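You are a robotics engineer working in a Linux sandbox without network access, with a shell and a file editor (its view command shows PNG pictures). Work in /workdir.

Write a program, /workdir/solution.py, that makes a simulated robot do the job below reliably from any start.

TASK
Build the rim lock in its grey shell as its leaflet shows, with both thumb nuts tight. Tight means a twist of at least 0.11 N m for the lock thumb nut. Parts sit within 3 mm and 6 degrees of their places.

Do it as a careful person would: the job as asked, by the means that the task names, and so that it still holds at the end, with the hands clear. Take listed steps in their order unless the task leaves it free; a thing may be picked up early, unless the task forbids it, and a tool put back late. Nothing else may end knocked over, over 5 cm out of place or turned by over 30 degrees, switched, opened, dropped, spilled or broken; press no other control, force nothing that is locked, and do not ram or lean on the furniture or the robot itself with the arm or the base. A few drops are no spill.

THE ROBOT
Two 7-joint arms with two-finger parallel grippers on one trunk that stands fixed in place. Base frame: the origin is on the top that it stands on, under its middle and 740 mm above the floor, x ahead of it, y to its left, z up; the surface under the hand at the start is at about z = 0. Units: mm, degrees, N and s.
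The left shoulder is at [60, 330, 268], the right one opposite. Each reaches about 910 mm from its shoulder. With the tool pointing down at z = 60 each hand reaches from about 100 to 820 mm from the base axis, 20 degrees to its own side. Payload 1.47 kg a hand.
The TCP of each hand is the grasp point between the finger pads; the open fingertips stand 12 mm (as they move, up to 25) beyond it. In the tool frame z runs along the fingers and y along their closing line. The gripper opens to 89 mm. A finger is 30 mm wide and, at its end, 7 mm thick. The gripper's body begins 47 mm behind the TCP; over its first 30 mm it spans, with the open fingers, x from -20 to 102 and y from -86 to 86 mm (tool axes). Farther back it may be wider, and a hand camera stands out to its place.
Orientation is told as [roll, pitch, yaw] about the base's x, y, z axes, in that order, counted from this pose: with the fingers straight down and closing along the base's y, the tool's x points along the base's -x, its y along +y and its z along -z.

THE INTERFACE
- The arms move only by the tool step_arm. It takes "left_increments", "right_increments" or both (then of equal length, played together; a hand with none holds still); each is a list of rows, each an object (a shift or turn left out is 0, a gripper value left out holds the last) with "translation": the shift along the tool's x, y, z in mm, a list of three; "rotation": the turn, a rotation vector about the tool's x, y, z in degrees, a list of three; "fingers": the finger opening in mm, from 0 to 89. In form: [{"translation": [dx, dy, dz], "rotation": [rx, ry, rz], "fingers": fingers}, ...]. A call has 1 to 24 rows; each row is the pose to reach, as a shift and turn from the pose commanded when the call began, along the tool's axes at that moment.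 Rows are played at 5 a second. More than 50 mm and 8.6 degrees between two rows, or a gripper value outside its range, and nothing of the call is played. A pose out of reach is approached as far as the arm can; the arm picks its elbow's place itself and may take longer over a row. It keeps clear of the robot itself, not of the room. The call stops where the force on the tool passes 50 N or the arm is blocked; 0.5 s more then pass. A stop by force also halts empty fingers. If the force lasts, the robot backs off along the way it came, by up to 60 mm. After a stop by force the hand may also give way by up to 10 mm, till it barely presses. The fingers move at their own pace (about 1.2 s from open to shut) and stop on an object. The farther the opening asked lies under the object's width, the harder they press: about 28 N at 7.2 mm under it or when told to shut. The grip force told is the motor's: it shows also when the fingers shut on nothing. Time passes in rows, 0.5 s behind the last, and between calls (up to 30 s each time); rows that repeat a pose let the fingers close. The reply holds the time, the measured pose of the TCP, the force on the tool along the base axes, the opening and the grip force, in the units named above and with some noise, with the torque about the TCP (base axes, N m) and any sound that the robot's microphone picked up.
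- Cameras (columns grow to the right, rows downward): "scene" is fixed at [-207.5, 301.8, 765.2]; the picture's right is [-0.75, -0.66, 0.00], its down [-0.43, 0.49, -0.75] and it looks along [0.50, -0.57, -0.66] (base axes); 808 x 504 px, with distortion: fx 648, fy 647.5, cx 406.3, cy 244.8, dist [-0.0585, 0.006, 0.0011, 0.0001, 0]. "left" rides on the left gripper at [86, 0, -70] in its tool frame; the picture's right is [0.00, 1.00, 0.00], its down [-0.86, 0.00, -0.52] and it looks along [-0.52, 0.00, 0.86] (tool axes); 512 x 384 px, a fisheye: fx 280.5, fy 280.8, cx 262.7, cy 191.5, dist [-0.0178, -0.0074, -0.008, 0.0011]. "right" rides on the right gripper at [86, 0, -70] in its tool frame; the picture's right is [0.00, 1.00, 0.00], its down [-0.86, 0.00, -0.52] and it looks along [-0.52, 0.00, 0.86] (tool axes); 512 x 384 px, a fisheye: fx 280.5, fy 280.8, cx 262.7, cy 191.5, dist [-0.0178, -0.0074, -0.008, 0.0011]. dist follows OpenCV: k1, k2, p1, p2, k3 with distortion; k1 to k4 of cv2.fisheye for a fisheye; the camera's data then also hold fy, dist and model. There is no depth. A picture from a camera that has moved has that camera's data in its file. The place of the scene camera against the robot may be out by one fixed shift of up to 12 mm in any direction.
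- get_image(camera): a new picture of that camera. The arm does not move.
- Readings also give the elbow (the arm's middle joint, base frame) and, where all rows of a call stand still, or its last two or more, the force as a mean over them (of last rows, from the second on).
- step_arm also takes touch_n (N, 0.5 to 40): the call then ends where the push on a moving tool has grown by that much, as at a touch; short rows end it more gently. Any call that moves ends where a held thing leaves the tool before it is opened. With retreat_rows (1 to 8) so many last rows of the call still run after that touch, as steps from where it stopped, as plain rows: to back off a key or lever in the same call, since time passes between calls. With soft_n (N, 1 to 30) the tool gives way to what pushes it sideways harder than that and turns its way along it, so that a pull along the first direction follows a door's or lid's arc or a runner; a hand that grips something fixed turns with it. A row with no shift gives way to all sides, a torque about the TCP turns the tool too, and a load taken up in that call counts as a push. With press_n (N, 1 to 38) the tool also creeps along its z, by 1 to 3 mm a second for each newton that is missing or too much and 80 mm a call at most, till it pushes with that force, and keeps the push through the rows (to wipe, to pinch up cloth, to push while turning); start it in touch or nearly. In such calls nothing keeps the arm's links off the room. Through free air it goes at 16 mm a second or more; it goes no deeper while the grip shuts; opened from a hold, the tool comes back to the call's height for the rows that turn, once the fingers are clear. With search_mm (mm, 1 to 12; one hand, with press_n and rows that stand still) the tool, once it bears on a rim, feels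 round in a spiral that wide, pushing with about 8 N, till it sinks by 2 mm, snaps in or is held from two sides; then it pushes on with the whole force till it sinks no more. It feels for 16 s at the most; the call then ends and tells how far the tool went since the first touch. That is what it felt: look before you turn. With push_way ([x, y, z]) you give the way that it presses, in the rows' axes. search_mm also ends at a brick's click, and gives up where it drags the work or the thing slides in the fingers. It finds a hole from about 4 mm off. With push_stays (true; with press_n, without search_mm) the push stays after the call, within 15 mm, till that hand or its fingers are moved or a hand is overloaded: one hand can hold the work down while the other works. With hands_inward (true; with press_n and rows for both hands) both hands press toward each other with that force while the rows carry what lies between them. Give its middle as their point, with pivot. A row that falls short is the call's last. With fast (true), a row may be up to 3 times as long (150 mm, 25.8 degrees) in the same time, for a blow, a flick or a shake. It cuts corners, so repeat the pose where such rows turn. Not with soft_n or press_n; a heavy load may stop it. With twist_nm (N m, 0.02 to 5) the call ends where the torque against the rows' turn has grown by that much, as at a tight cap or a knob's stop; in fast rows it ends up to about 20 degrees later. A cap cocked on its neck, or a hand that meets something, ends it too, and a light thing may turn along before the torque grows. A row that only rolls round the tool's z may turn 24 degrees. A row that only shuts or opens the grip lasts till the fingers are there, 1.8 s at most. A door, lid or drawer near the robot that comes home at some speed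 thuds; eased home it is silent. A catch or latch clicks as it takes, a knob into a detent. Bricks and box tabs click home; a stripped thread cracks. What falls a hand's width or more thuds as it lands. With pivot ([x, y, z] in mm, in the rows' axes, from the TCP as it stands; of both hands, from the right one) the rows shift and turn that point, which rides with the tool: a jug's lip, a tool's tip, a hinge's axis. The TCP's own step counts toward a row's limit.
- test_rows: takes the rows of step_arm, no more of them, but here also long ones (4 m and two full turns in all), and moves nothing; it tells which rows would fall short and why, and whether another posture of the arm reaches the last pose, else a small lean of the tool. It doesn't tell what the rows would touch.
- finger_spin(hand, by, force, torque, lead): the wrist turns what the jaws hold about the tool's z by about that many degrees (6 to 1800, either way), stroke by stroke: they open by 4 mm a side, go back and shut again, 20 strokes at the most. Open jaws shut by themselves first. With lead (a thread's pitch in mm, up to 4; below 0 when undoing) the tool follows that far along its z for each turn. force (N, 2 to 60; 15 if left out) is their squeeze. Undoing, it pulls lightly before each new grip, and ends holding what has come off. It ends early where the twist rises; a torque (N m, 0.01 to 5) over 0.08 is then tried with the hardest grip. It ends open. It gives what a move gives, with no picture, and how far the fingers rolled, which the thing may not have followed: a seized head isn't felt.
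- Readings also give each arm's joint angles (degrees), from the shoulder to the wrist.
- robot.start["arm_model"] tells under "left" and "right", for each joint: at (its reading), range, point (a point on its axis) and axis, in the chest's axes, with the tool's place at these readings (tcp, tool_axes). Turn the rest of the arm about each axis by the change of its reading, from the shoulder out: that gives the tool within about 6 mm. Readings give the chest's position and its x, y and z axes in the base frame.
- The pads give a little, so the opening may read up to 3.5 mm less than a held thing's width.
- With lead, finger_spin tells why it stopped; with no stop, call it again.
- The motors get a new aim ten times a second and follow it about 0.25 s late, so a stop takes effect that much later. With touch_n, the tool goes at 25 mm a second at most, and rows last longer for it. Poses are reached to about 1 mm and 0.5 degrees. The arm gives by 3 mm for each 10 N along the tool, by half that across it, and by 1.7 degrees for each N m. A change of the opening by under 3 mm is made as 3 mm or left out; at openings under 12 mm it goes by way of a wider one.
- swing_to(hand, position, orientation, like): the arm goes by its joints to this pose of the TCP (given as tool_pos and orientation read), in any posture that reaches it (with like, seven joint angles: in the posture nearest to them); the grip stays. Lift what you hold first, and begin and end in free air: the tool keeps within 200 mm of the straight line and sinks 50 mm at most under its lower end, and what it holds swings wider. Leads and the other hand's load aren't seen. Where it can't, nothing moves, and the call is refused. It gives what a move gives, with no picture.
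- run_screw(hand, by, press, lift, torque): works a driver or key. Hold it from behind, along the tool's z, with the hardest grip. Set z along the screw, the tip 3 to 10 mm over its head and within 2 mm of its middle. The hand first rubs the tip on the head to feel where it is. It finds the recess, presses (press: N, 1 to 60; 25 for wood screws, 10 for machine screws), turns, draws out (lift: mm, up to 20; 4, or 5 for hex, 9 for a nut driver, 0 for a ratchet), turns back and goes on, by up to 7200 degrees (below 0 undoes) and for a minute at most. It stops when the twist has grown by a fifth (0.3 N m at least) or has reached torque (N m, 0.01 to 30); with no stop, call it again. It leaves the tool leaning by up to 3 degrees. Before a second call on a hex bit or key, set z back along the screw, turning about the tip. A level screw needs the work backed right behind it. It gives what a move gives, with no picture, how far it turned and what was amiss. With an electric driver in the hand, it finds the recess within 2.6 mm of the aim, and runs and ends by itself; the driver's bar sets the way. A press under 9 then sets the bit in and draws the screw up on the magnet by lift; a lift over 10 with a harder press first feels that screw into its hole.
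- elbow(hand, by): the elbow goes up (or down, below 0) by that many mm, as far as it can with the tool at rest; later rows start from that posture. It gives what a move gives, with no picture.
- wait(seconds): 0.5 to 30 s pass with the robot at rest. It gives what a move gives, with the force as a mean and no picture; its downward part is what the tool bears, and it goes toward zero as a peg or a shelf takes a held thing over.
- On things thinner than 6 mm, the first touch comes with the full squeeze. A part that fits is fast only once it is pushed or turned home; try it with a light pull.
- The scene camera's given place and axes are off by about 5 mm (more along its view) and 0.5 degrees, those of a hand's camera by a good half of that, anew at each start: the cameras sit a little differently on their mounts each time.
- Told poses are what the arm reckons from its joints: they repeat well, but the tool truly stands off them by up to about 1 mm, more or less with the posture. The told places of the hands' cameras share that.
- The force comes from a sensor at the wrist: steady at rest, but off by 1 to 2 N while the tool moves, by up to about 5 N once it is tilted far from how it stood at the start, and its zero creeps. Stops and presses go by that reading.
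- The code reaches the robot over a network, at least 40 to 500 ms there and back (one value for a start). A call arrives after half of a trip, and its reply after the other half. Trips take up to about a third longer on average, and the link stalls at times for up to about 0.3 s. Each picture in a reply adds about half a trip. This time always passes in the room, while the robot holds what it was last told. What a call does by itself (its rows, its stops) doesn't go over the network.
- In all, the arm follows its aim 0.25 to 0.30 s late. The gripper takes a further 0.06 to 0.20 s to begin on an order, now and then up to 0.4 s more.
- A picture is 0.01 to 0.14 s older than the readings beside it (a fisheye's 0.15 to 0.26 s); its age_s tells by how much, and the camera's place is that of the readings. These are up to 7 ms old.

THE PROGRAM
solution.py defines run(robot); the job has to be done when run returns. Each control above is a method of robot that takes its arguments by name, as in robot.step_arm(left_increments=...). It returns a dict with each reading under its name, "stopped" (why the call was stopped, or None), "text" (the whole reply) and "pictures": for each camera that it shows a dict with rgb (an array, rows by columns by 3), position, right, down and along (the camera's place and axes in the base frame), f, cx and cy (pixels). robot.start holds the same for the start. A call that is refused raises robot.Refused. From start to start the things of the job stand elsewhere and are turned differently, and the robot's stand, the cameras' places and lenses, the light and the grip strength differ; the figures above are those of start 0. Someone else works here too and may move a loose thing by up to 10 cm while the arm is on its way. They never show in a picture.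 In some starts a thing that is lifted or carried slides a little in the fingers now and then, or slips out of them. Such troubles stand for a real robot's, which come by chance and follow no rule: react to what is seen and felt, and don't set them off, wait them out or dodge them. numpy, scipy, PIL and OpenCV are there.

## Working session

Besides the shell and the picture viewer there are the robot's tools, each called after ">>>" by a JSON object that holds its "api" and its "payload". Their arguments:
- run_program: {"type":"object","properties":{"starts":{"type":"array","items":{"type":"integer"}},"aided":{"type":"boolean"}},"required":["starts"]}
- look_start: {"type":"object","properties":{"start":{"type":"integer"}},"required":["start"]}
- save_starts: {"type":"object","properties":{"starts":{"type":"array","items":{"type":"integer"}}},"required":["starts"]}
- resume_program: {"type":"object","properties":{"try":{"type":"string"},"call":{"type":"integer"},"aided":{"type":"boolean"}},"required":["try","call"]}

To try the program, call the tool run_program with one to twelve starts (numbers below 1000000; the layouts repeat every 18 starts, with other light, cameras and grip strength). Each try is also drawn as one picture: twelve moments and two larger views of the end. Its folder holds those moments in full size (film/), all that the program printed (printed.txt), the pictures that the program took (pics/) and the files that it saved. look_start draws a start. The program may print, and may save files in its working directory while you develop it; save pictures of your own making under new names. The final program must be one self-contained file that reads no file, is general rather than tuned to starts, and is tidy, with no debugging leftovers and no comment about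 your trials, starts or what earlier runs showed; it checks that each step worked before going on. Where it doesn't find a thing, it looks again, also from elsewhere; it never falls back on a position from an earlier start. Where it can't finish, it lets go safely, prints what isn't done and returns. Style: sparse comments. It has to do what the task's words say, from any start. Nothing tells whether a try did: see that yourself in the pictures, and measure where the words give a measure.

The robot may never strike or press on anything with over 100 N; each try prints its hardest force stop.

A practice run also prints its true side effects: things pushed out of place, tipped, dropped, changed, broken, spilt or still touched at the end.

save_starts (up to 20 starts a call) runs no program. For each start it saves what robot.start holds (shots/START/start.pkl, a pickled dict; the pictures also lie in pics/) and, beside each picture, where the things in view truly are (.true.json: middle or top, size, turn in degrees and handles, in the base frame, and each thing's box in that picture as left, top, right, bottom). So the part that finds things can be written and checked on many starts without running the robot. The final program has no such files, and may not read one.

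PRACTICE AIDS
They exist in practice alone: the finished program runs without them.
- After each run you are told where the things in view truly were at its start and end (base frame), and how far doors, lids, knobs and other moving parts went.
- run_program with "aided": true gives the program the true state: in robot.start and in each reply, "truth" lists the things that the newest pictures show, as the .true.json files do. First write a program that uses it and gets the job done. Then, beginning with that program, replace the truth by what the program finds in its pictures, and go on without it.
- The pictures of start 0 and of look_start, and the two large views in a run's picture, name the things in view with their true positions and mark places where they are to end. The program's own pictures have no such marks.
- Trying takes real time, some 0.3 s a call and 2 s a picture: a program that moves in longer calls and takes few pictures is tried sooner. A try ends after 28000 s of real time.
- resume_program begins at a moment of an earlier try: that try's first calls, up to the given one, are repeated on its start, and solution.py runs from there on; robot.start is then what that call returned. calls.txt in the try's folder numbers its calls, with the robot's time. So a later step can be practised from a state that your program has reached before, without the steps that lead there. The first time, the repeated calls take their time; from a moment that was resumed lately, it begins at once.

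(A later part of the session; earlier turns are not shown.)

```bash
cd /workdir && cat src/h_plan.py src/f_bench.py
```

```text
# ---------------------------------------------------------------- choosing a grip

LEANS = (0, 12, -12, 22, -22, 32, -32, 42, -42)
LEANINGS = np.array([tool(0, pitch, roll) for pitch in range(-35, 81, 5) for roll in range(-45, 46, 5)])


class Plan:
    """A grip in use. hold is the tool's pose in the part's frame, span the gap that the fingers need to come down."""

    def __init__(self, grip, hold, span, cost, lean=0, skew=0):
        self.grip, self.hold, self.span, self.cost, self.lean, self.skew = grip, hold, span, cost, lean, skew
        self.opening, self.seat = None, None


def usual_plans(part):
    """The part's own grips, also leaning and askew."""
    for grip, lean in itertools.product(part.grips, LEANS):
        for extra, skew in itertools.product(grip.turns, (0,) if grip.turns is AROUND else (0, 15, -15, 28, -28)):
            span = grip.width / np.cos(np.radians(skew)) + 28 * abs(np.tan(np.radians(skew)))
            cost = abs(lean) / 4 + abs(skew) / 2 + 3 * (part.length > 140) * abs(heading(extra)[1]) + 1 + part.is_knob * heading(4 * extra)[0]
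            yield Plan(grip, grip.hold(extra + skew, lean), span, cost, lean, skew)


def pinch_turns(pose):
    """Tool turns that close along one of the pose's axes, or a little more level than it, with their costs."""
    for axis, level, lean in itertools.product([*pose[:3, :3].T, *-pose[:3, :3].T], (0, 15, 30), (0, 15, -15, 30, -30, 42, -40, 54, 63)):
        slope = np.degrees(np.arcsin(axis[2].clip(-1, 1)))
        roll = np.sign(slope) * max(abs(slope) - level, 0)
        if abs(slope) > level - 10 and abs(roll) < 48 and np.hypot(lean, roll) < 64:
            yield turn(UP * (bearing(axis) - 90)) @ turn([roll, 0, 0]) @ tool(0, lean), np.hypot(lean, roll) / 10


def finger_room(tips, width, points):
    """How much wider than width each finger can open among the points, all in the tool's axes."""
    depth = tips[:, 2:] - points[:, 2]
    room = np.abs(points[:, 1] - tips[:, 1:2]) - width[:, None] / 2
    in_the_way = (np.abs(points[:, 0] - tips[:, :1]) < 14.8) & (depth > -0.3) & (room > -1)
    return np.where(in_the_way, room - np.where(depth > 7.3, 14.4, 7), 9).min(1, initial=9)


def pinches(part, near):
    """Ways to take a part that lies anyhow. They cost more the less they bite and the less upright they can set it down."""
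    near = near[part.shape.depth(apply(inv(part.pose), near)) < 30]
    skin = apply(part.pose, part.shape.skin(1 + part.length / 60))
    anchors, floor = np.random.default_rng(0).permutation(skin)[:120], skin[:, 2].min()
    for R, cost in pinch_turns(part.pose):
        q, weight = (skin @ R).astype(np.float32), apply(part.pose, part.weight) @ R
        tilts = np.degrees(np.arccos((LEANINGS[:, 2] @ R.T @ part.pose[:3, 2]).clip(-1, 1)))
        cost += part.detour + np.abs(tilts - part.lies).min() / 4
        for depth, shift in itertools.product((3, 7), (-8, 0, 8)):
            tips = anchors @ R + (shift, 0, depth)
            for _ in range(2):
                bite = np.minimum(14 - np.abs(q[:, 0] - tips[:, :1]), tips[:, 2:] - q[:, 2])
                sides = [np.where(bite > 0, side * q[:, 1], -1e4) for side in (1, -1)]
                high, low = (y.max(1) for y in sides)
                tips[:, 1], width = (high - low) / 2, high + low
                under = floor - tips @ R[2] + 14 * abs(R[2, 0]) + (width.clip(0) / 2 + 9) * abs(R[2, 1])
                tips[:, 2] += under.clip(0) / R[2, 2]
            pads = [(y > y.max(1, keepdims=True) - 0.8) * bite.clip(0, 6) for y in sides]
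            first, second = (pad @ q[:, ::2] / (pad.sum(1, keepdims=True) + 1e-6) for pad in pads)
            bite, slope = np.minimum(*(pad.max(1) for pad in pads)), np.linalg.norm(first - second, axis=1) / width.clip(8)
            lever = np.linalg.norm(np.insert((first + second) / 2, 1, tips[:, 1], 1) - weight, axis=1)
            costs = cost + 2 * (6 - bite) + 12 * slope + lever / 6 + 4 * (7 - width).clip(0)
            good = np.flatnonzero((bite > 1.4) & (slope < 0.7) & (width < 78) & (under < 0.5))
            good = good[finger_room(tips[good], width[good], near @ R) > 0.8]
            for k in good[np.argsort(costs[good])[:4]]:
                hold = inv(part.pose) @ backed(frame(R @ tips[k], R), reach_of_tips(width[k]))
                yield Plan(Grip(0, 0, 0, float(width[k]), None, None), hold, float(width[k]), costs[k])


class Planner(Finder):
    """Chooses how to take a part and where to put it."""

    def around(self, T, *but):
        points = self.obstacles(*but)
        return points[np.linalg.norm(points[:, :2] - T[:2, 3], axis=1) < 300].astype(np.float32)

    def wrist_cost(self, T):
        return (wrist_turn(self.arm.base, T) / 80) ** 2

    def seat_for(self, part, plan, points):
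        """The best of the part's equal seats for this grip and its cost; no seat if the grip won't do in the shell."""
        if plan.grip.spare is not None and (part.is_knob or not (plan.lean or plan.skew)):
            tools = [(self.shell.pose @ seat @ plan.hold, seat) for seat in part.seats()]
            for T, seat in sorted(tools, key=lambda pair: self.wrist_cost(pair[0]))[:3]:
                if self.can_work_at(T) and room_for(raised(T, part.drop), plan.grip.width + 2 * plan.grip.spare, points) > -1.2:
                    return seat, self.wrist_cost(T)
        return None, part.detour * (not plan.grip.is_pinch)

    def neighbours(self, part, views):
        """The known things near a part, and the unknown ones as columns."""
        points = self.around(part.pose, part)
        if part.bottom > self.table + 4:
            return points
        chart, taken = self.clutter(views, part.middle[:2] - 90, part.middle[:2] + 90)
        feet = chart.points[taken]
        for other in self.located():
            feet = feet[np.min([other.shape.depth(apply(inv(other.pose), feet + UP * z)) for z in (0, 10, 20)], 0) > 4]
        return np.vstack([points] + [feet + UP * z for z in (1, 10, 20, 30, 38)])

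    def clearance(self, part, plan, points):
        """Sets the plan's opening. Returns the room that the hand then has on its way to the part."""
        grip, T = plan.grip, part.pose @ plan.hold
        low = T if grip.floor is None else raised(T, grip.floor - grip.tip + 1)
        for spare in (5, 2.5, 1.5)[:2 + grip.is_pinch]:
            plan.opening = plan.span + 2 * spare
            room = room_for(low, plan.opening, points)
            if room > 0 or not grip.is_pinch:
                room = min(room, room_for(low, plan.span + 1, points) + 2, *(room_for(backed(T, d), plan.opening, points) for d in (10, 20, 45)))
            if room > 1.5:
                break
        return room

    def cheapest(self, part, plans, near, failed):
        inside, own, best = self.around(self.shell.pose, part), apply(part.pose, part.skin), None
        plans = [plan for plan in plans if plan.span < 82 and (part.pose @ plan.hold)[2, 2] < -0.42]
        for plan in plans:
            plan.cost += self.wrist_cost(part.pose @ plan.hold)
            for distance, angle in (gap(plan.hold, hold) for hold in failed):
                plan.cost += 25 * np.exp(-(angle / 15) ** 2 - (distance / 12) ** 2)
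        for plan in sorted(plans, key=lambda plan: plan.cost):
            grip, T = plan.grip, part.pose @ plan.hold
            if best and plan.cost > best.cost:
                break
            if lowest(T, grip.width, 4) < 10 or (part.is_knob and lowest(T, plan.span + 10) < self.table):
                continue
            room = self.clearance(part, plan, near)
            plan.cost += max(0, 6 - room) / 2 + (room < 0.5) * (20 - 3 * room)
            if (best and plan.cost > best.cost) or (grip.is_pinch and room < -1):
                continue
            if ((plan.lean or plan.skew or grip.is_pinch) and room_for(T, plan.opening, own) < 0.5) or not self.can_work_at(T):
                continue
            plan.seat, cost = self.seat_for(part, plan, inside)
            plan.cost += cost
            if (not best or plan.cost < best.cost) and self.clears_body(T, plan.opening):
                best = plan
        return best

    def choose(self, part, near, failed):
        """The cheapest way to take the part from where it lies, or None."""
        plans = [self.cheapest(part, usual_plans(part), near, failed) if tilt_of(part.pose) < 7 or part.is_knob else None]
        if not plans[0] or plans[0].cost > 30:
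            near = near[near[:, 2] > part.bottom + 0.7]
            plans.append(self.cheapest(part, pinches(part, near), near, failed))
        best = min(filter(None, plans), key=lambda plan: plan.cost, default=None)
        best and note("  plan", "pinch" if best.grip.is_pinch else (best.grip.across, best.lean, best.skew), tilt_of(part.pose @ best.hold @ np.diag([1, -1, -1, 1])), "cost", best.cost, "span", best.span, "opening", best.opening, "seat", best.seat is not None)  # DEBUG
        return best

    def drag_for(self, part, near, veer):
        """A pose of the shut fingertips on top of the part, and the shift that draws it away from what hems it in."""
        skin, near = apply(part.pose, part.skin), near[near[:, 2] > part.bottom + 2]
        close = near[part.shape.depth(apply(inv(part.pose), near)) < 12]
        away = unit(skin[spatial.cKDTree(skin).query(close)[1]] - close).sum(0)
        shift, best = heading(bearing(away) + veer) * 16, None
        for point, yaw, lean in itertools.product(np.random.default_rng(0).permutation(skin)[:30], range(0, 360, 45), (0, 20)):
            R = tool(yaw_of(part.pose) + yaw, lean)
            q = (skin - point) @ R
            top = q[(np.abs(q[:, 0]) < 14) & (np.abs(q[:, 1]) < 7), 2].min()
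            T = backed(frame(point, R), reach_of_tips(0) - top)
            room = min(room_for(pose, 0, near) for pose in (backed(T, -2), moved(T, shift / 2), moved(T, shift)))
            cost = np.linalg.norm(point - part.middle) / 10 + lean / 10 - 2 * min(room, 3) + self.wrist_cost(T)
            if room > 0 and (not best or cost < best[0]) and self.can_work_at(T):
                best = cost, T
        if not best:
            raise Trouble(f"the {part.name} is out of reach")
        return best[1], shift

    def uprights(self, part):
        """Poses of the held part on the table at the origin, as upright as the hand can lean, then ever less so."""
        hold, last, goal = inv(self.inside), -20, part.lies * self.plan.grip.is_pinch
        poses = [np.eye(4)] * bool(hold[2, 2] < -0.6) + [frame(R=R) @ self.inside for R in LEANINGS]
        for P in sorted(poses, key=lambda P: abs(tilt_of(P) - goal) - tilt_of(P @ hold) / 10):
            P = moved(P, -apply(P, part.centre))
            bottom, fingers = apply(P, part.shape.vertices)[:, 2].min(), lowest(P @ hold, self.arm.width + 10)
            P = raised(P, -min(bottom, fingers + 0.5))
            if abs(tilt_of(P) - goal) > last + 8 and fingers > bottom - 12 and lowest(P @ hold, self.arm.width + 10, 4) > 8:
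                last = abs(tilt_of(P) - goal)
                yield P

    def free_places(self, part):
        """Poses on bare table from which the held part is easily taken again, best first."""
        chart, taken = self.clutter([], *BENCH)
        spots = chart.points[::6, ::6].reshape(-1, 3) * (1, 1, 0)
        room = 3 * ndimage.distance_transform_edt(~taken & chart.seen)[::6, ::6].ravel() - part.length / 2
        points = self.obstacles()
        room = np.minimum(room, spatial.cKDTree(points[::4, :2]).query(spots[:, :2])[0] - part.length / 2)
        cost = np.abs(np.linalg.norm(spots - self.arm.base, axis=1) - 380) / 40 + np.linalg.norm(spots - self.arm.aim[:3, 3], axis=1) / 120
        cost += np.maximum(0, 45 + 25 * self.plan.grip.is_pinch - room) / 3 + 100 * (room < 15) + 100 * (np.linalg.norm(spots, axis=1) < 240)
        inside = self.around(self.shell.pose)
        again = [plan for plan in usual_plans(part) if plan.cost < 2.1 and self.seat_for(part, plan, inside)[0] is not None][::1 + 2 * (part.period < 180)]
        for upright, spot in itertools.product(itertools.islice(self.uprights(part), 6), spots[np.argsort(cost)[:40]]):
            poses = [flat(*spot, a) @ upright for a in range(0, 360, 20)]
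            costs = [self.wrist_cost(P @ inv(self.inside)) - 9 * part.is_knob * P[:3, 2] @ unit(spot - self.arm.base) +
                     min([self.wrist_cost(flat(*spot, yaw_of(P)) @ plan.hold) for plan in again] or [0]) for P in poses]
            for k in np.argsort(costs)[:4 + 8 * self.plan.grip.is_pinch]:
                T = poses[k] @ inv(self.inside)
                if min(room_for(pose, self.arm.width + 12, points) for pose in (T, backed(T, 45))) > 8 and self.can_work_at(T):
                    yield poses[k]
                    break


# ---------------------------------------------------------------- the bench and the ways across it

def column(x, y, radius, top):
    return np.array([(*p, z) for p in circle(x, y, radius, 40) for z in np.arange(0, top, 10)])


def room_for(T, width, points):
    """The hand's distance from the nearest of the points, up to about 15 mm."""
    q = apply(inv(T), points)
    reach = np.where(q[:, 2] > -20, 30, 125)
    q = q[(np.abs(q[:, 0]) < reach) & (np.abs(q[:, 1]) < width / 2 + reach * 0.4 + 20) & (q[:, 2] < 38) & (q[:, 2] > -315)]
    return min(hand_shape(round(width)).depth(q).min(), 15.0) if len(q) else 15.0


def lowest(T, width, first=0):
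    """The height of the hand's lowest corner, counting its solids from this one on."""
    return apply(T, np.vstack(hand_shape(round(width)).corners[first:]))[:, 2].min()


def backed(T, distance):
    return T @ frame((0, 0, -distance))


class Bench:
    """What is known of the things on the bench, and safe moves of the working arm among them."""

    def __init__(self, robot):
        self.link = Link(robot)
        self.arm, self.idle = Arm(self.link, "right"), Arm(self.link, "left")
        self.parts = kit()
        self.shell = Part("shell", shell_shape(), 0)
        self.posts = [np.vstack([column(0, 0, 58, 25), column(0, 0, 45, 420)])] + [column(*arm.base[:2], 66, 300) for arm in (self.arm, self.idle)]
        self.tall, self.blocks, self.views, self.tint = [], np.zeros((0, 3)), [], None
        self.held, self.inside, self.table = None, None, 0.0
        self.named = {part.name: part for part in self.parts}

    def located(self, *but):
        return [part for part in (self.shell, *self.parts) if part.pose is not None and part is not self.held and part not in but]

    def things(self, *but):
        return [part.thing for part in self.located(*but)]

    def is_in_shell(self, part):
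        return np.all(np.abs(apply(inv(self.shell.pose), part.middle)[:2]) < (85, 60))

    def obstacles(self, *but):
        return np.vstack([points[points[:, 2] < top] for points, top in zip(self.posts, (420, 150, 300))] + self.tall +
                         [self.blocks] + [apply(part.pose, part.skin) for part in self.located(*but)])

    def is_free(self, T, points, margin, floor=0.0):
        """Whether the hand, with what it holds, keeps this far from the points and stays above floor."""
        if lowest(T, self.arm.width) < floor or room_for(T, self.arm.width, points) < margin:
            return False
        if self.held is None:
            return True
        pose = T @ self.inside
        q = apply(inv(pose), points)
        q = q[np.linalg.norm(q, axis=1) < 150]
        return apply(pose, self.held.shape.vertices)[:, 2].min() > floor and (not len(q) or self.held.shape.depth(q).min() > margin)

    def can_work_at(self, T):
        return self.arm.posture(T, 0, 22) is not None and self.arm.posture(backed(T, 45), 3, 22) is not None

    def clears_body(self, T, opening):
        """Asks the robot about poses close to its own column."""
        if np.linalg.norm(T[:2, 3] - self.arm.base[:2]) > 170:
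            return True
        text = self.link.robot.test_rows(**{f"{self.arm.name}_increments": self.arm.rows([backed(T, 45), backed(T, -4)], opening)})["text"]
        note("    test", text[:200])  # DEBUG
        return "no clear posture" not in text

    def swing_is_free(self, q0, q1, points):
        steps = int(np.abs(q1 - q0)[:6].max() / 2.5 + abs(q1[6] - q0[6]) / 15) + 2
        return all(self.is_free(self.arm.forward(q0 + (q1 - q0) * k / steps)[0], points, 9, 50) for k in range(1, steps))

    def stations(self, poses):
        return [(T, q) for T, q in ((T, self.arm.posture(T)) for T in poses) if q is not None]

    def shaft(self, T):
        """Poses behind T along the fingers, or straight above it where they lean far."""
        way = T[:3, 2] / T[2, 2] if T[2, 2] < -0.7 else UP
        return self.stations(moved(T, way * (z - T[2, 3])) for z in (110, 150) if z > T[2, 3] + 10)

    def heights(self, T):
        """Upright poses high above T, or as near that as the trunk allows."""
        base, spin = self.arm.base, wrist_turn(self.arm.base, T)
        azimuth, radius = bearing(T[:3, 3] - base), np.linalg.norm(T[:2, 3] - base[:2])
        return self.stations(frame(base + heading(a) * np.clip(radius, 240, 560 - z / 2) + UP * z, tool(a + 180 + spin))
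                             for z in (200, 330) for a in {azimuth, min(azimuth, 50)})

    def travel(self, T):
        """Takes the hand to T, a pose in free air, by the lowest way that is clear."""
        arm, points = self.arm, self.obstacles()
        distance, angle = gap(arm.aim, T)
        if distance < 40 and angle < 12:
            return self.move(T)
        starts, ends, points = [(arm.aim, arm.joints)] + self.shaft(arm.aim), self.stations([T]), points[points[:, 2] > 25][::2]
        if not ends:
            raise NoWay("out of reach")
        here, there = self.heights(arm.aim), self.heights(T)
        is_clear = functools.cache(lambda q0, q1: self.swing_is_free(np.array(q0), np.array(q1), points))
        middles = [()] + [(high,) for high in here + there] + list(itertools.product(here, there))
        routes = [(start, *middle, end) for start in starts for middle in middles for end in ends + self.shaft(T)]
        for route in sorted(routes, key=lambda route: sum(pose[2, 3] for pose, _ in route)):
            if all(is_clear(tuple(a[1]), tuple(b[1])) for a, b in itertools.pairwise(route)):
                if route[0] is not starts[0]:
                    self.move(route[0][0], rest=0)
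                for pose, q in route[1:]:
                    if not self.hop(pose, q):
                        raise NoWay("the arm can't swing that way")
                return self.move(T) if gap(arm.aim, T)[0] > 1 else None
        raise NoWay("no clear way")

    def carry(self, q):
        """Follows the way of a swing at a slow pace."""
        arm, q0 = self.arm, self.arm.joints
        coarse = [arm.forward(q0 + (q - q0) * s)[0] for s in np.linspace(0, 1, 9)]
        n = int(8 * max(max(distance / 18, angle / 6) for distance, angle in itertools.starmap(gap, itertools.pairwise(coarse)))) + 1
        error = untwist(inv(coarse[0]) @ arm.aim)
        if arm.play([arm.forward(q0 + (q - q0) * s)[0] @ twist(error * (1 - s)) for s in np.linspace(0, 1, n + 1)[1:]]):
            raise Trouble("stopped on the way")
        note("  carried", n, arm.joints - q)  # DEBUG

    def hop(self, T, q):
        if self.held:
            self.carry(q)
        try:
            if self.arm.swing(T, q):
                raise Trouble("stopped on the way")
        except NoWay:
            return False
        return True

    def move(self, T, rest=1, **options):
        if self.arm.line(T, rest=rest, **options):
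            raise Trouble("stopped on the way")

    def views_from(self, poses):
        """Views from those of the poses that the hand can get to."""
        for T in poses:
            try:
                self.travel(T)
            except NoWay:
                continue
            yield self.arm.look()

    def viewpoints(self, point, distance, slant, spin, avoid=()):
        """Reachable poses that show the point from well clear of everything, best first; spin is the wrist turn wanted."""
        out, points = bearing(point - self.arm.base), self.obstacles()
        shifts = [np.zeros(3)] + [heading(out + a) * 55 for a in (180, 90, -90, 0)]
        options = itertools.product((0, 45, -45, 90, -90, 130, -130), (0, 15, -15, -30), shifts)
        for turned, lean, shift in sorted(options, key=lambda o: abs(o[0] - spin) + 3 * abs(o[1]) + 1.5 * np.linalg.norm(o[2])):
            T = viewing(point + shift, turn(heading(out + 90) * -lean) @ tool(out + 180 + turned), distance, slant)
            eye = apply(T, CAMERA[:3, 3])
            if all(np.linalg.norm(view.eye - eye) > 45 for view in avoid) and self.arm.posture(T) is not None and self.is_free(T, points, 15, 60):
                yield T

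    def view_of(self, *arguments):
        """A list of one view from the best viewpoint that the hand can get to, or of none."""
        return list(itertools.islice(self.views_from(itertools.islice(self.viewpoints(*arguments), 12)), 1))
```

```bash
cd /workdir && cat src/d_parts.py src/d_table.py src/e_arm.py
```

```text
# ---------------------------------------------------------------- the kit
# The shell's frame: origin in the middle of its floor, x away from the faceplate, y towards the latch.

STUDS = ((-40.1, 3.0), (58.1, -28.0))


def shell_shape():
    shape = Shape(WOOD, 3).box(-100, 100, -75, 75, -21.5, -5)
    for x, side in itertools.product((-48, 48), (1, -1)):
        shape.solid(rect(x - 14, x + 14, *sorted((side * 56, side * 70))), -5, 5)
    shape.painted(GREY).solid(rect(-78, 78, -56, 56), -5, 0).solid(rect(75.1, 78, -56, 56), 0, 20)
    for side in (1, -1):
        shape.solid(rect(-75, 78, *sorted((side * 53.1, side * 56))), 0, 20)
        shape.line((78, side * 56, -5), (78, side * 56, 20)).line((-28, side * 56, -5), (28, side * 56, -5))
        shape.line((side * 78, -56, -5), (side * 78, 56, -5))
        shape.box(-21.7, -12.3, *sorted((33.1 + side * 4.6, 33.1 + side * 7.4)), 0, 5.5, False)
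        shape.box(44.5, 75, *sorted((33.1 + side * 5.7, 33.1 + side * 8.5)), 0, 5.5, False)
    for x, y in ((78, 56), (75.1, 53.1)):
        shape.line((-75, -y, 20), (x, -y, 20)).line((x, -y, 20), (x, y, 20)).line((-75, y, 20), (x, y, 20))
    shape.ring(12, 4, 12.7, 5).ring(12, 4, 10.05, 5).tube(16, -28, 2.1, 0, 18, ends=(False, True))
    for x, y in STUDS:
        shape.tube(x, y, 4.3, 0, 20, ends=(True, False)).tube(x, y, 2.8, 20, 31, ends=(False, False))
    for y0, y1 in ((-56, -42.8), (-13.2, 23.2), (42.9, 56)):
        shape.painted(BRASS).box(-78, -75.1, y0, y1, -2, 20, False)
    return shape


def leaflet_shape():
    """The sheet leans back on its stand; the frame lies in the middle of its lower edge."""
    shape = Shape(PAPER, 8).patch(rect(-231, 231, -20, 60), 0, BARE).patch(rect(-213, 213, -2, 188), 1, None)
    shape.patch(rect(-211, 211, 0, 60), 2, PAPER)
    for a, b in itertools.pairwise([(-211, 0, 0), (211, 0, 0), (211, 148, 268), (-211, 148, 268), (-211, 0, 0)]):
        shape.line(a, b)
    return shape


def leaflet_skin():
    face = [(x, 0.55 * z - 2, z) for x in np.linspace(-213, 213, 43) for z in np.linspace(0, 272, 32)]
    ends = [(x, y, z) for x in (-213, 213) for z in np.linspace(0, 272, 28) for y in np.arange(0.55 * z, 195, 10)]
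    return np.array(face + ends + [(x, 195, z) for x in np.linspace(-213, 213, 29) for z in np.linspace(0, 272, 19)])


def dead_bolt_shape():
    shape = Shape(BRASS).box(-53.3, -14.9, -13.8, 13.8, 0, 16.5).box(-14.9, 53.6, -12.1, 12.1, 0, 2.9)
    return shape.ring(46.6, 0, 3.2, 2.9).painted(None).tube(4.8, -0.3, 2, 2.9, 16.5)


def lever_shape(colour, outer, inner):
    shape = Shape(colour).prism(rounded(-33.15, 33.15, -12.1, 12.1, 5.2), 0, 3)
    for hole in (circle(23.1, 0, 3.3, 12), rect(-23.9, -14.25, *outer), rect(-4.7, 2.7, *inner)):
        shape.outline(hole, 3).patch(hole, 3.01, None)
    return shape


def latch_shape():
    shape = Shape(BRASS).prism([(-62.1, -8.9), (-32.3, -8.9), (-32.3, 8.9), (-50.4, 8.9)], 0, 16.5)
    return shape.box(-32.3, 61.9, -4.05, 4.05, 0.4, 11.7).box(54.1, 61.9, -16.9, -4.05, 0.4, 11.7)


def spring_shape():
    shape = Shape(RED, 1.5).box(-16.8, -13.2, -4.8, 4.8, 0, 9.6).box(13.2, 16.8, -4.8, 4.8, 0, 9.6)
    return shape.painted(None).solid(rect(-13.2, 13.2, -4.2, 4.2), 0.6, 9)


def follower_shape():
    body = rounded(-9.15, 9.15, -9.15, 9.15, 5)[:5] + circle(0, 0, 9.15, 20)[15:] + circle(0, 0, 9.15, 20)[:6] + rounded(-9.15, 9.15, -9.15, 9.15, 5)[15:]
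    shape = Shape(GREY, 1.5).prism(body, 0, 19.7, False).outline(rect(-4.3, 4.3, -4.3, 4.3), 19.7)
    shape.solid(rect(-2.7, 2.7, 8.5, 22.2), 8, 16.3).outline(rect(-2.7, 2.7, 8.5, 22.2), 16.3)
    return shape.patch(rect(-4.3, 4.3, -4.3, 4.3), 19.71, DARK)


def cover_shape():
    shape = Shape(GREY, 3).box(-78.2, 78.2, -56.2, 56.2, 0, 2.8, False)
    for x, y in STUDS:
        shape.ring(x, y, 2.5, 2.8)
    return shape.painted(BRASS).tube(12, 4, 16.1, 2.8, 16).ring(12, 4, 6.6, 16).patch(circle(12, 4, 6.6), 16.01, None)


def nut_shape():
    shape = Shape(BRASS, 1.5).tube(0, 0, 9.65, 4.8, 14).solid(circle(0, 0, 6, 8), 0, 4.8)
    return shape.ring(0, 0, 2.2, 14).patch(circle(0, 0, 2.5), 14.01, DARK)


def spindle_shape(step):
    return Shape(None, step).box(-3.9, 3.9, -3.9, 3.9, 0, 31.8)


def knob_shape():
    shape = spindle_shape(2.0).painted(BRASS).tube(0, 0, 10.7, 31.8, 45, ends=(True, False))
    return shape.tube(0, 0, 19.4, 51.4, 60.8, 23.4).tube(0, 0, 23.4, 60.8, 71, 20.1, (False, True)).solid(circle(0, 0, 12, 8), 71, 75)


AROUND = tuple(range(0, 360, 15))


class Grip:
    """A way to hold a part: where, across which direction and how wide.

    The fingertips hold at the height tip; where floor is given they first feel for that height. spare is the room a
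    side to let go with in the shell; a grip without it only serves to fetch the part.
    """

    def __init__(self, x, y, across, width, floor, tip, spare=None, turns=(0, 180)):
        self.x, self.y, self.across, self.width = x, y, across, width
        self.floor, self.tip, self.spare, self.turns = floor, tip, spare, turns
        self.is_pinch = tip is None

    def hold(self, extra, lean):
        """The tool's pose in the part's frame. A leaning finger takes the part near its lowest corner."""
        R = tool(self.across - 90 + extra, lean)
        edge = np.array([14.0 * np.sign(-R[2, 0]), 0, 0]) if lean else np.zeros(3)
        corner = np.array([self.x, self.y, self.tip]) + R @ edge * (1, 1, 0) * (1 - min(abs(lean) / 45, 0.6))
        return frame(corner - R @ (edge + (0, 0, reach_of_tips(self.width))), R)


class Part:
    """A part of the kit, and where it is thought to be.

    face is the height that shows most from above, period the turn after which it looks the same, drop how far above
    its seat the hand has to let it go, and tilts how far from level it may lie.
    """

    def __init__(self, name, shape, face, seat=np.eye(4), grips=(), period=360, heights=(0,), drop=0.0, tilts=0.0, doubts=(0, 180)):
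        self.name, self.shape, self.face, self.seat, self.grips = name, shape, face, seat, grips
        self.period, self.drop, self.tilts, self.doubts = period, drop, tilts, doubts
        self.rests = [flat(0, 0, z) for z in heights]
        self.skin = shape.skin(3.0)
        self.centre, self.length = (self.skin.min(0) + self.skin.max(0)) / 2, np.ptp(self.skin[:, :2], axis=0).max()
        self.clears = (33 if seat[2, 3] > 18 else 36 if period == 90 else 20) - seat[2, 3]
        self.marks = shape.vertices[::3] if period > 90 else self.skin[[0, -1]] * UP
        inner = np.random.default_rng(0).uniform(self.skin.min(0), self.skin.max(0), (2000, 3))
        self.weight = inner[shape.depth(inner) < 0].mean(0)
        self.detour, self.lies = (100, 72) if self.is_knob else (15, 0)
        self.pose, self.seated, self.fallen = None, False, False

    @property
    def thing(self):
        return self.shape, self.pose

    @property
    def middle(self):
        return apply(self.pose, self.centre)

    @property
    def bottom(self):
        return apply(self.pose, self.shape.vertices)[:, 2].min()

    @property
    def cloud(self):
        return apply(self.pose, np.vstack([self.shape.vertices, self.skin[::25]]))

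    @property
    def is_nut(self):
        return self.period == 1

    @property
    def is_knob(self):
        return self.period == 90

    def tidied(self, T):
        """The pose among those that look like T that is simplest to work with."""
        about = frame(self.centre)
        if self.period == 180:
            T = min((T @ about @ frame(R=turn([a, 0, 0])) @ inv(about) for a in range(0, 360, 90)), key=tilt_of)
        if self.period < 180 and tilt_of(T) > 20:
            T = T @ flat(0, 0, 0, bearing(T[2]) + 90)
        if tilt_of(T) < 2.5:
            T = flat(*apply(T, self.centre), yaw_of(T)) @ inv(about)
        return T

    def seats(self):
        """The poses in the shell's frame that all look the same."""
        return [self.seat @ flat(0, 0, 0, a) for a in range(0, 360, max(self.period, 15))]


def kit():
    """The parts in the leaflet's order."""
    parts = [Part("dead bolt", dead_bolt_shape(), 10, flat(-30.6, -28),
                  [Grip(-34.1, 0, 0, 39, None, 9.8, 3.5), Grip(-28, 0, 90, 27.8, 0, 3)])]
    for k, (name, colour, outer, inner) in enumerate((("brass", BRASS, (-2.9, 4.9), (-2.6, 6.6)), ("black", DARK, (-3.7, 3.1), (-5.6, 3.9)),
                                                      ("copper", COPPER, (-2.9, 3.4), (-4.3, 5.2)))):
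        seat = flat(16, -28, 3 * k + 3, (np.mean(outer) + 0.4) * 1.35) @ flat(-23.1, 0)
        grips = [Grip(-1, 0, 90, 24.3, 0, -0.1, 3), Grip(0, 0, 0, 66.4, 0, -0.1)]
        parts.append(Part(f"{name} lever", lever_shape(colour, outer, inner), 3, seat, grips, heights=(16, 0), drop=9.3 - 3 * k))
    parts += [Part("latch bolt", latch_shape(), 11, flat(-26.7, 33.1), [Grip(-13, 0, 90, 8.2, 0, 2, 1.9)]),
              Part("latch spring", spring_shape(), 8, flat(55.8, 33.1), [Grip(0, 0, 90, 9.7, 0, 4.6, 1.5), Grip(0, 0, 0, 33.8, 0, 1)],
                   180, drop=1.2, doubts=(0,)),
              Part("follower", follower_shape(), 18, flat(12, 4), [Grip(0, -2.5, 0, 18.3, 0, 13, 2.5), Grip(0, 6.5, 90, 31.3, 0, 4)],
                   doubts=(0, 90, 180, 270)),
              Part("cover", cover_shape(), 3, flat(0, 0, 20), [Grip(12, 4, 18, 32.2, 2.8, 4, 5, AROUND)], heights=(8,), tilts=6)]
    parts += [Part(f"{name} thumb nut", nut_shape(), 12, flat(x, y, 22.8), [Grip(0, 0, 0, 19.3, 0, 3.5, 4, AROUND)], 1, drop=4.7, doubts=(0,))
              for name, (x, y) in zip(("first", "second"), STUDS)]
    return parts + [Part("knob", knob_shape(), 64, flat(12, 4, 4.5), [Grip(0, 0, 0, 46.8, None, 47, 6, AROUND)], 90, doubts=(0,))]


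# ---------------------------------------------------------------- the arms

def wrist_turn(base, T):
    """The tool's turn away from the wrist's middle, at which the camera is on the side away from the shoulder."""
    axis = np.cross(UP, -T[:3, 2])
    upright = turn(-unit(axis) * np.degrees(np.arccos(np.clip(-T[2, 2], -1, 1)))) @ T[:3, :3]
    return wrap(bearing(upright[:, 0]) - bearing(T[:3, 3] - 150 * T[:3, 2] - base))


class Link:
    """The connection to the robot, with its newest readings."""

    def __init__(self, robot):
        self.robot, self.readings = robot, robot.start

    def call(self, name, **arguments):
        try:
            self.readings = getattr(self.robot, name)(**arguments)
        except self.robot.Refused as refusal:
            raise NoWay("the robot refuses the move") from refusal
        return self.readings


class Arm:
    """One arm: its kinematics, its moves and its camera. aim is the pose last commanded."""

    def __init__(self, link, name):
        self.link, self.name = link, name
        start = link.robot.start
        model, chest = start["arm_model"][name], frame(start["chest position"], np.array(start["chest axes"]).T)
        self.zero, self.limits = np.array(model["at"]), np.array(model["range"])
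        self.pivots, self.axes = apply(chest, model["point"]), unit(np.array(model["axis"]) @ chest[:3, :3].T)
        self.home = chest @ frame(model["tcp"], Rotation.from_matrix(np.array(model["tool_axes"]).T).as_matrix())
        self.base = self.pivots[0] * (1, 1, 0)
        self.sense = np.sign(self.axes[0, 2])
        self.mount = np.zeros(6)
        self.aim = self.pose

    def read(self, key):
        return self.link.readings[f"{self.name}_{key}"]

    @property
    def pose(self):
        roll, pitch, yaw = self.read("orientation")
        return frame(self.read("tool_pos"), tool(yaw, pitch, roll))

    @property
    def width(self):
        return self.read("gripper_width")

    @property
    def joints(self):
        return np.array(self.read("joint angles"))

    @property
    def force(self):
        return np.array(self.link.readings.get(f"{self.name}_mean force", self.read("ft_force")))

    def forward(self, q):
        """The tool's pose at these joint angles, with the joints' places and axes."""
        T, pivots, axes = np.eye(4), [], []
        for R, pivot, axis in zip(turn(self.axes * (q - self.zero)[:, None]), self.pivots, self.axes):
            pivots.append(apply(T, pivot))
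            axes.append(T[:3, :3] @ axis)
            T = T @ frame(pivot - R @ pivot, R)
        return T @ self.home, np.array(pivots), np.array(axes)

    def posture(self, T, fold=2.5, roll=16):
        """Joint angles for this pose with the elbow up and every joint off its end, or None."""
        azimuth = bearing(T[:3, 3] - 150 * T[:3, 2] - self.base)
        q = np.array([azimuth * self.sense, 0, 0, 125, 0, 55, -wrist_turn(self.base, T) * self.sense])
        free = [0, 1, 3, 4, 5, 6]
        for _ in range(40):
            at, pivots, axes = self.forward(q)
            error = np.r_[T[:3, 3] - at[:3, 3], 4 * turn_vector(T[:3, :3] @ at[:3, :3].T)]
            if np.abs(error).max() < 0.2:
                low, high = (self.limits + [[10, -10], [8, -8], [0, 0], [42, -fold], [95, -95], [108, -20], [roll, -roll]]).T
                return q if np.all((low < q) & (q < high)) else None
            J = np.vstack([np.radians(np.cross(axes, at[:3, 3] - pivots)).T, 4 * axes.T])[:, free]
            step = np.linalg.solve(J.T @ J + 0.02 * np.eye(6), J.T @ error)
            q[free] += step * min(1, 25 / np.abs(step).max())
        return None

    def rows(self, poses, fingers=None):
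        rows = []
        for T in poses:
            step = untwist(inv(self.aim) @ T)
            rows.append({"translation": step[:3].tolist(), "rotation": step[3:].tolist()})
            if fingers is not None:
                rows[-1]["fingers"] = float(np.clip(fingers, 0, 89))
        return rows

    def play(self, poses, fingers=None, **options):
        """Moves through the poses. Returns why it was stopped, if it was."""
        for k in range(0, len(poses), 24):
            part = poses[k:k + 24]
            reply = self.link.call("step_arm", **{f"{self.name}_increments": self.rows(part, fingers)}, **options)
            distance, angle = gap(self.pose, part[-1])
            if (reply["stopped"] and "changed by" not in reply["stopped"]) or "thud" in reply["text"] or (not reply["stopped"] and (distance > 12 or angle > 3)): note("  STOP", reply["stopped"], distance, angle, self.pose[:3, 3], self.width, [l for l in reply["text"].split("\n") if "sound" in l or "thud" in l])  # DEBUG
            if reply["stopped"] or distance > 12 or angle > 3 or "press_n" in options:
                self.aim = self.pose
                return reply["stopped"] or ("fell short" if "press_n" not in options else None)
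            self.aim = part[-1]
        return None

    def path(self, T, step):
        shift, spin = T[:3, 3] - self.aim[:3, 3], turn_vector(inv(self.aim) @ T)
        n = int(np.ceil(max(np.linalg.norm(shift) / step, np.linalg.norm(spin) / 7, 1e-3)))
        return [frame(self.aim[:3, 3] + shift * k / n, self.aim[:3, :3] @ turn(spin * k / n)) for k in range(1, n + 1)]

    def line(self, T, fingers=None, step=25, rest=1, **options):
        return self.play(self.path(T, step) + [T] * rest, fingers, **options)

    def toward(self, T):
        """The aim that puts the tool at T, given how far it stands off its aim now."""
        return T @ inv(self.pose) @ self.aim

    def settle(self, T):
        for _ in range(3):
            distance, angle = gap(self.pose, T)
            if (distance < 0.2 and angle < 0.25) or self.line(self.toward(T), step=3, touch_n=8):
                break

    def feel(self, T, step=2.0, force=3.0):
        """Goes gently to T. True if it touched something on the way."""
        return bool(self.line(self.toward(T), step=step, touch_n=force))

    def grip(self, width, rows=2):
        self.play([self.aim] * rows, width)

    def swing(self, T, q):
        angles = Rotation.from_matrix(T[:3, :3] @ DOWN).as_euler("xyz", degrees=True)
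        reply = self.link.call("swing_to", hand=self.name, position=T[:3, 3].tolist(), orientation=angles.tolist(), like=q.tolist())
        if reply["stopped"]: note("  SWING STOP", reply["stopped"], self.pose[:3, 3], self.width, [l for l in reply["text"].split("\n") if "sound" in l or "thud" in l])  # DEBUG
        self.aim = self.pose if reply["stopped"] or gap(self.pose, T)[0] > 4 else T
        return reply["stopped"]

    def look(self):
        self.link.call("wait", seconds=0.5)
        reply = self.link.robot.get_image(camera=self.name)
        log_view(self, reply)  # DEBUG
        return View(reply["pictures"][self.name], self.mount, self.pose, self.width)


def viewing(point, R, distance, slant=31.0):
    """The tool pose, turned as R, whose camera has the point at this distance, slant degrees off the tool's z."""
    ray = np.array([-np.sin(np.radians(slant)), 0, np.cos(np.radians(slant))])
    return frame(point - R @ (CAMERA[:3, 3] + ray * distance), R)
```

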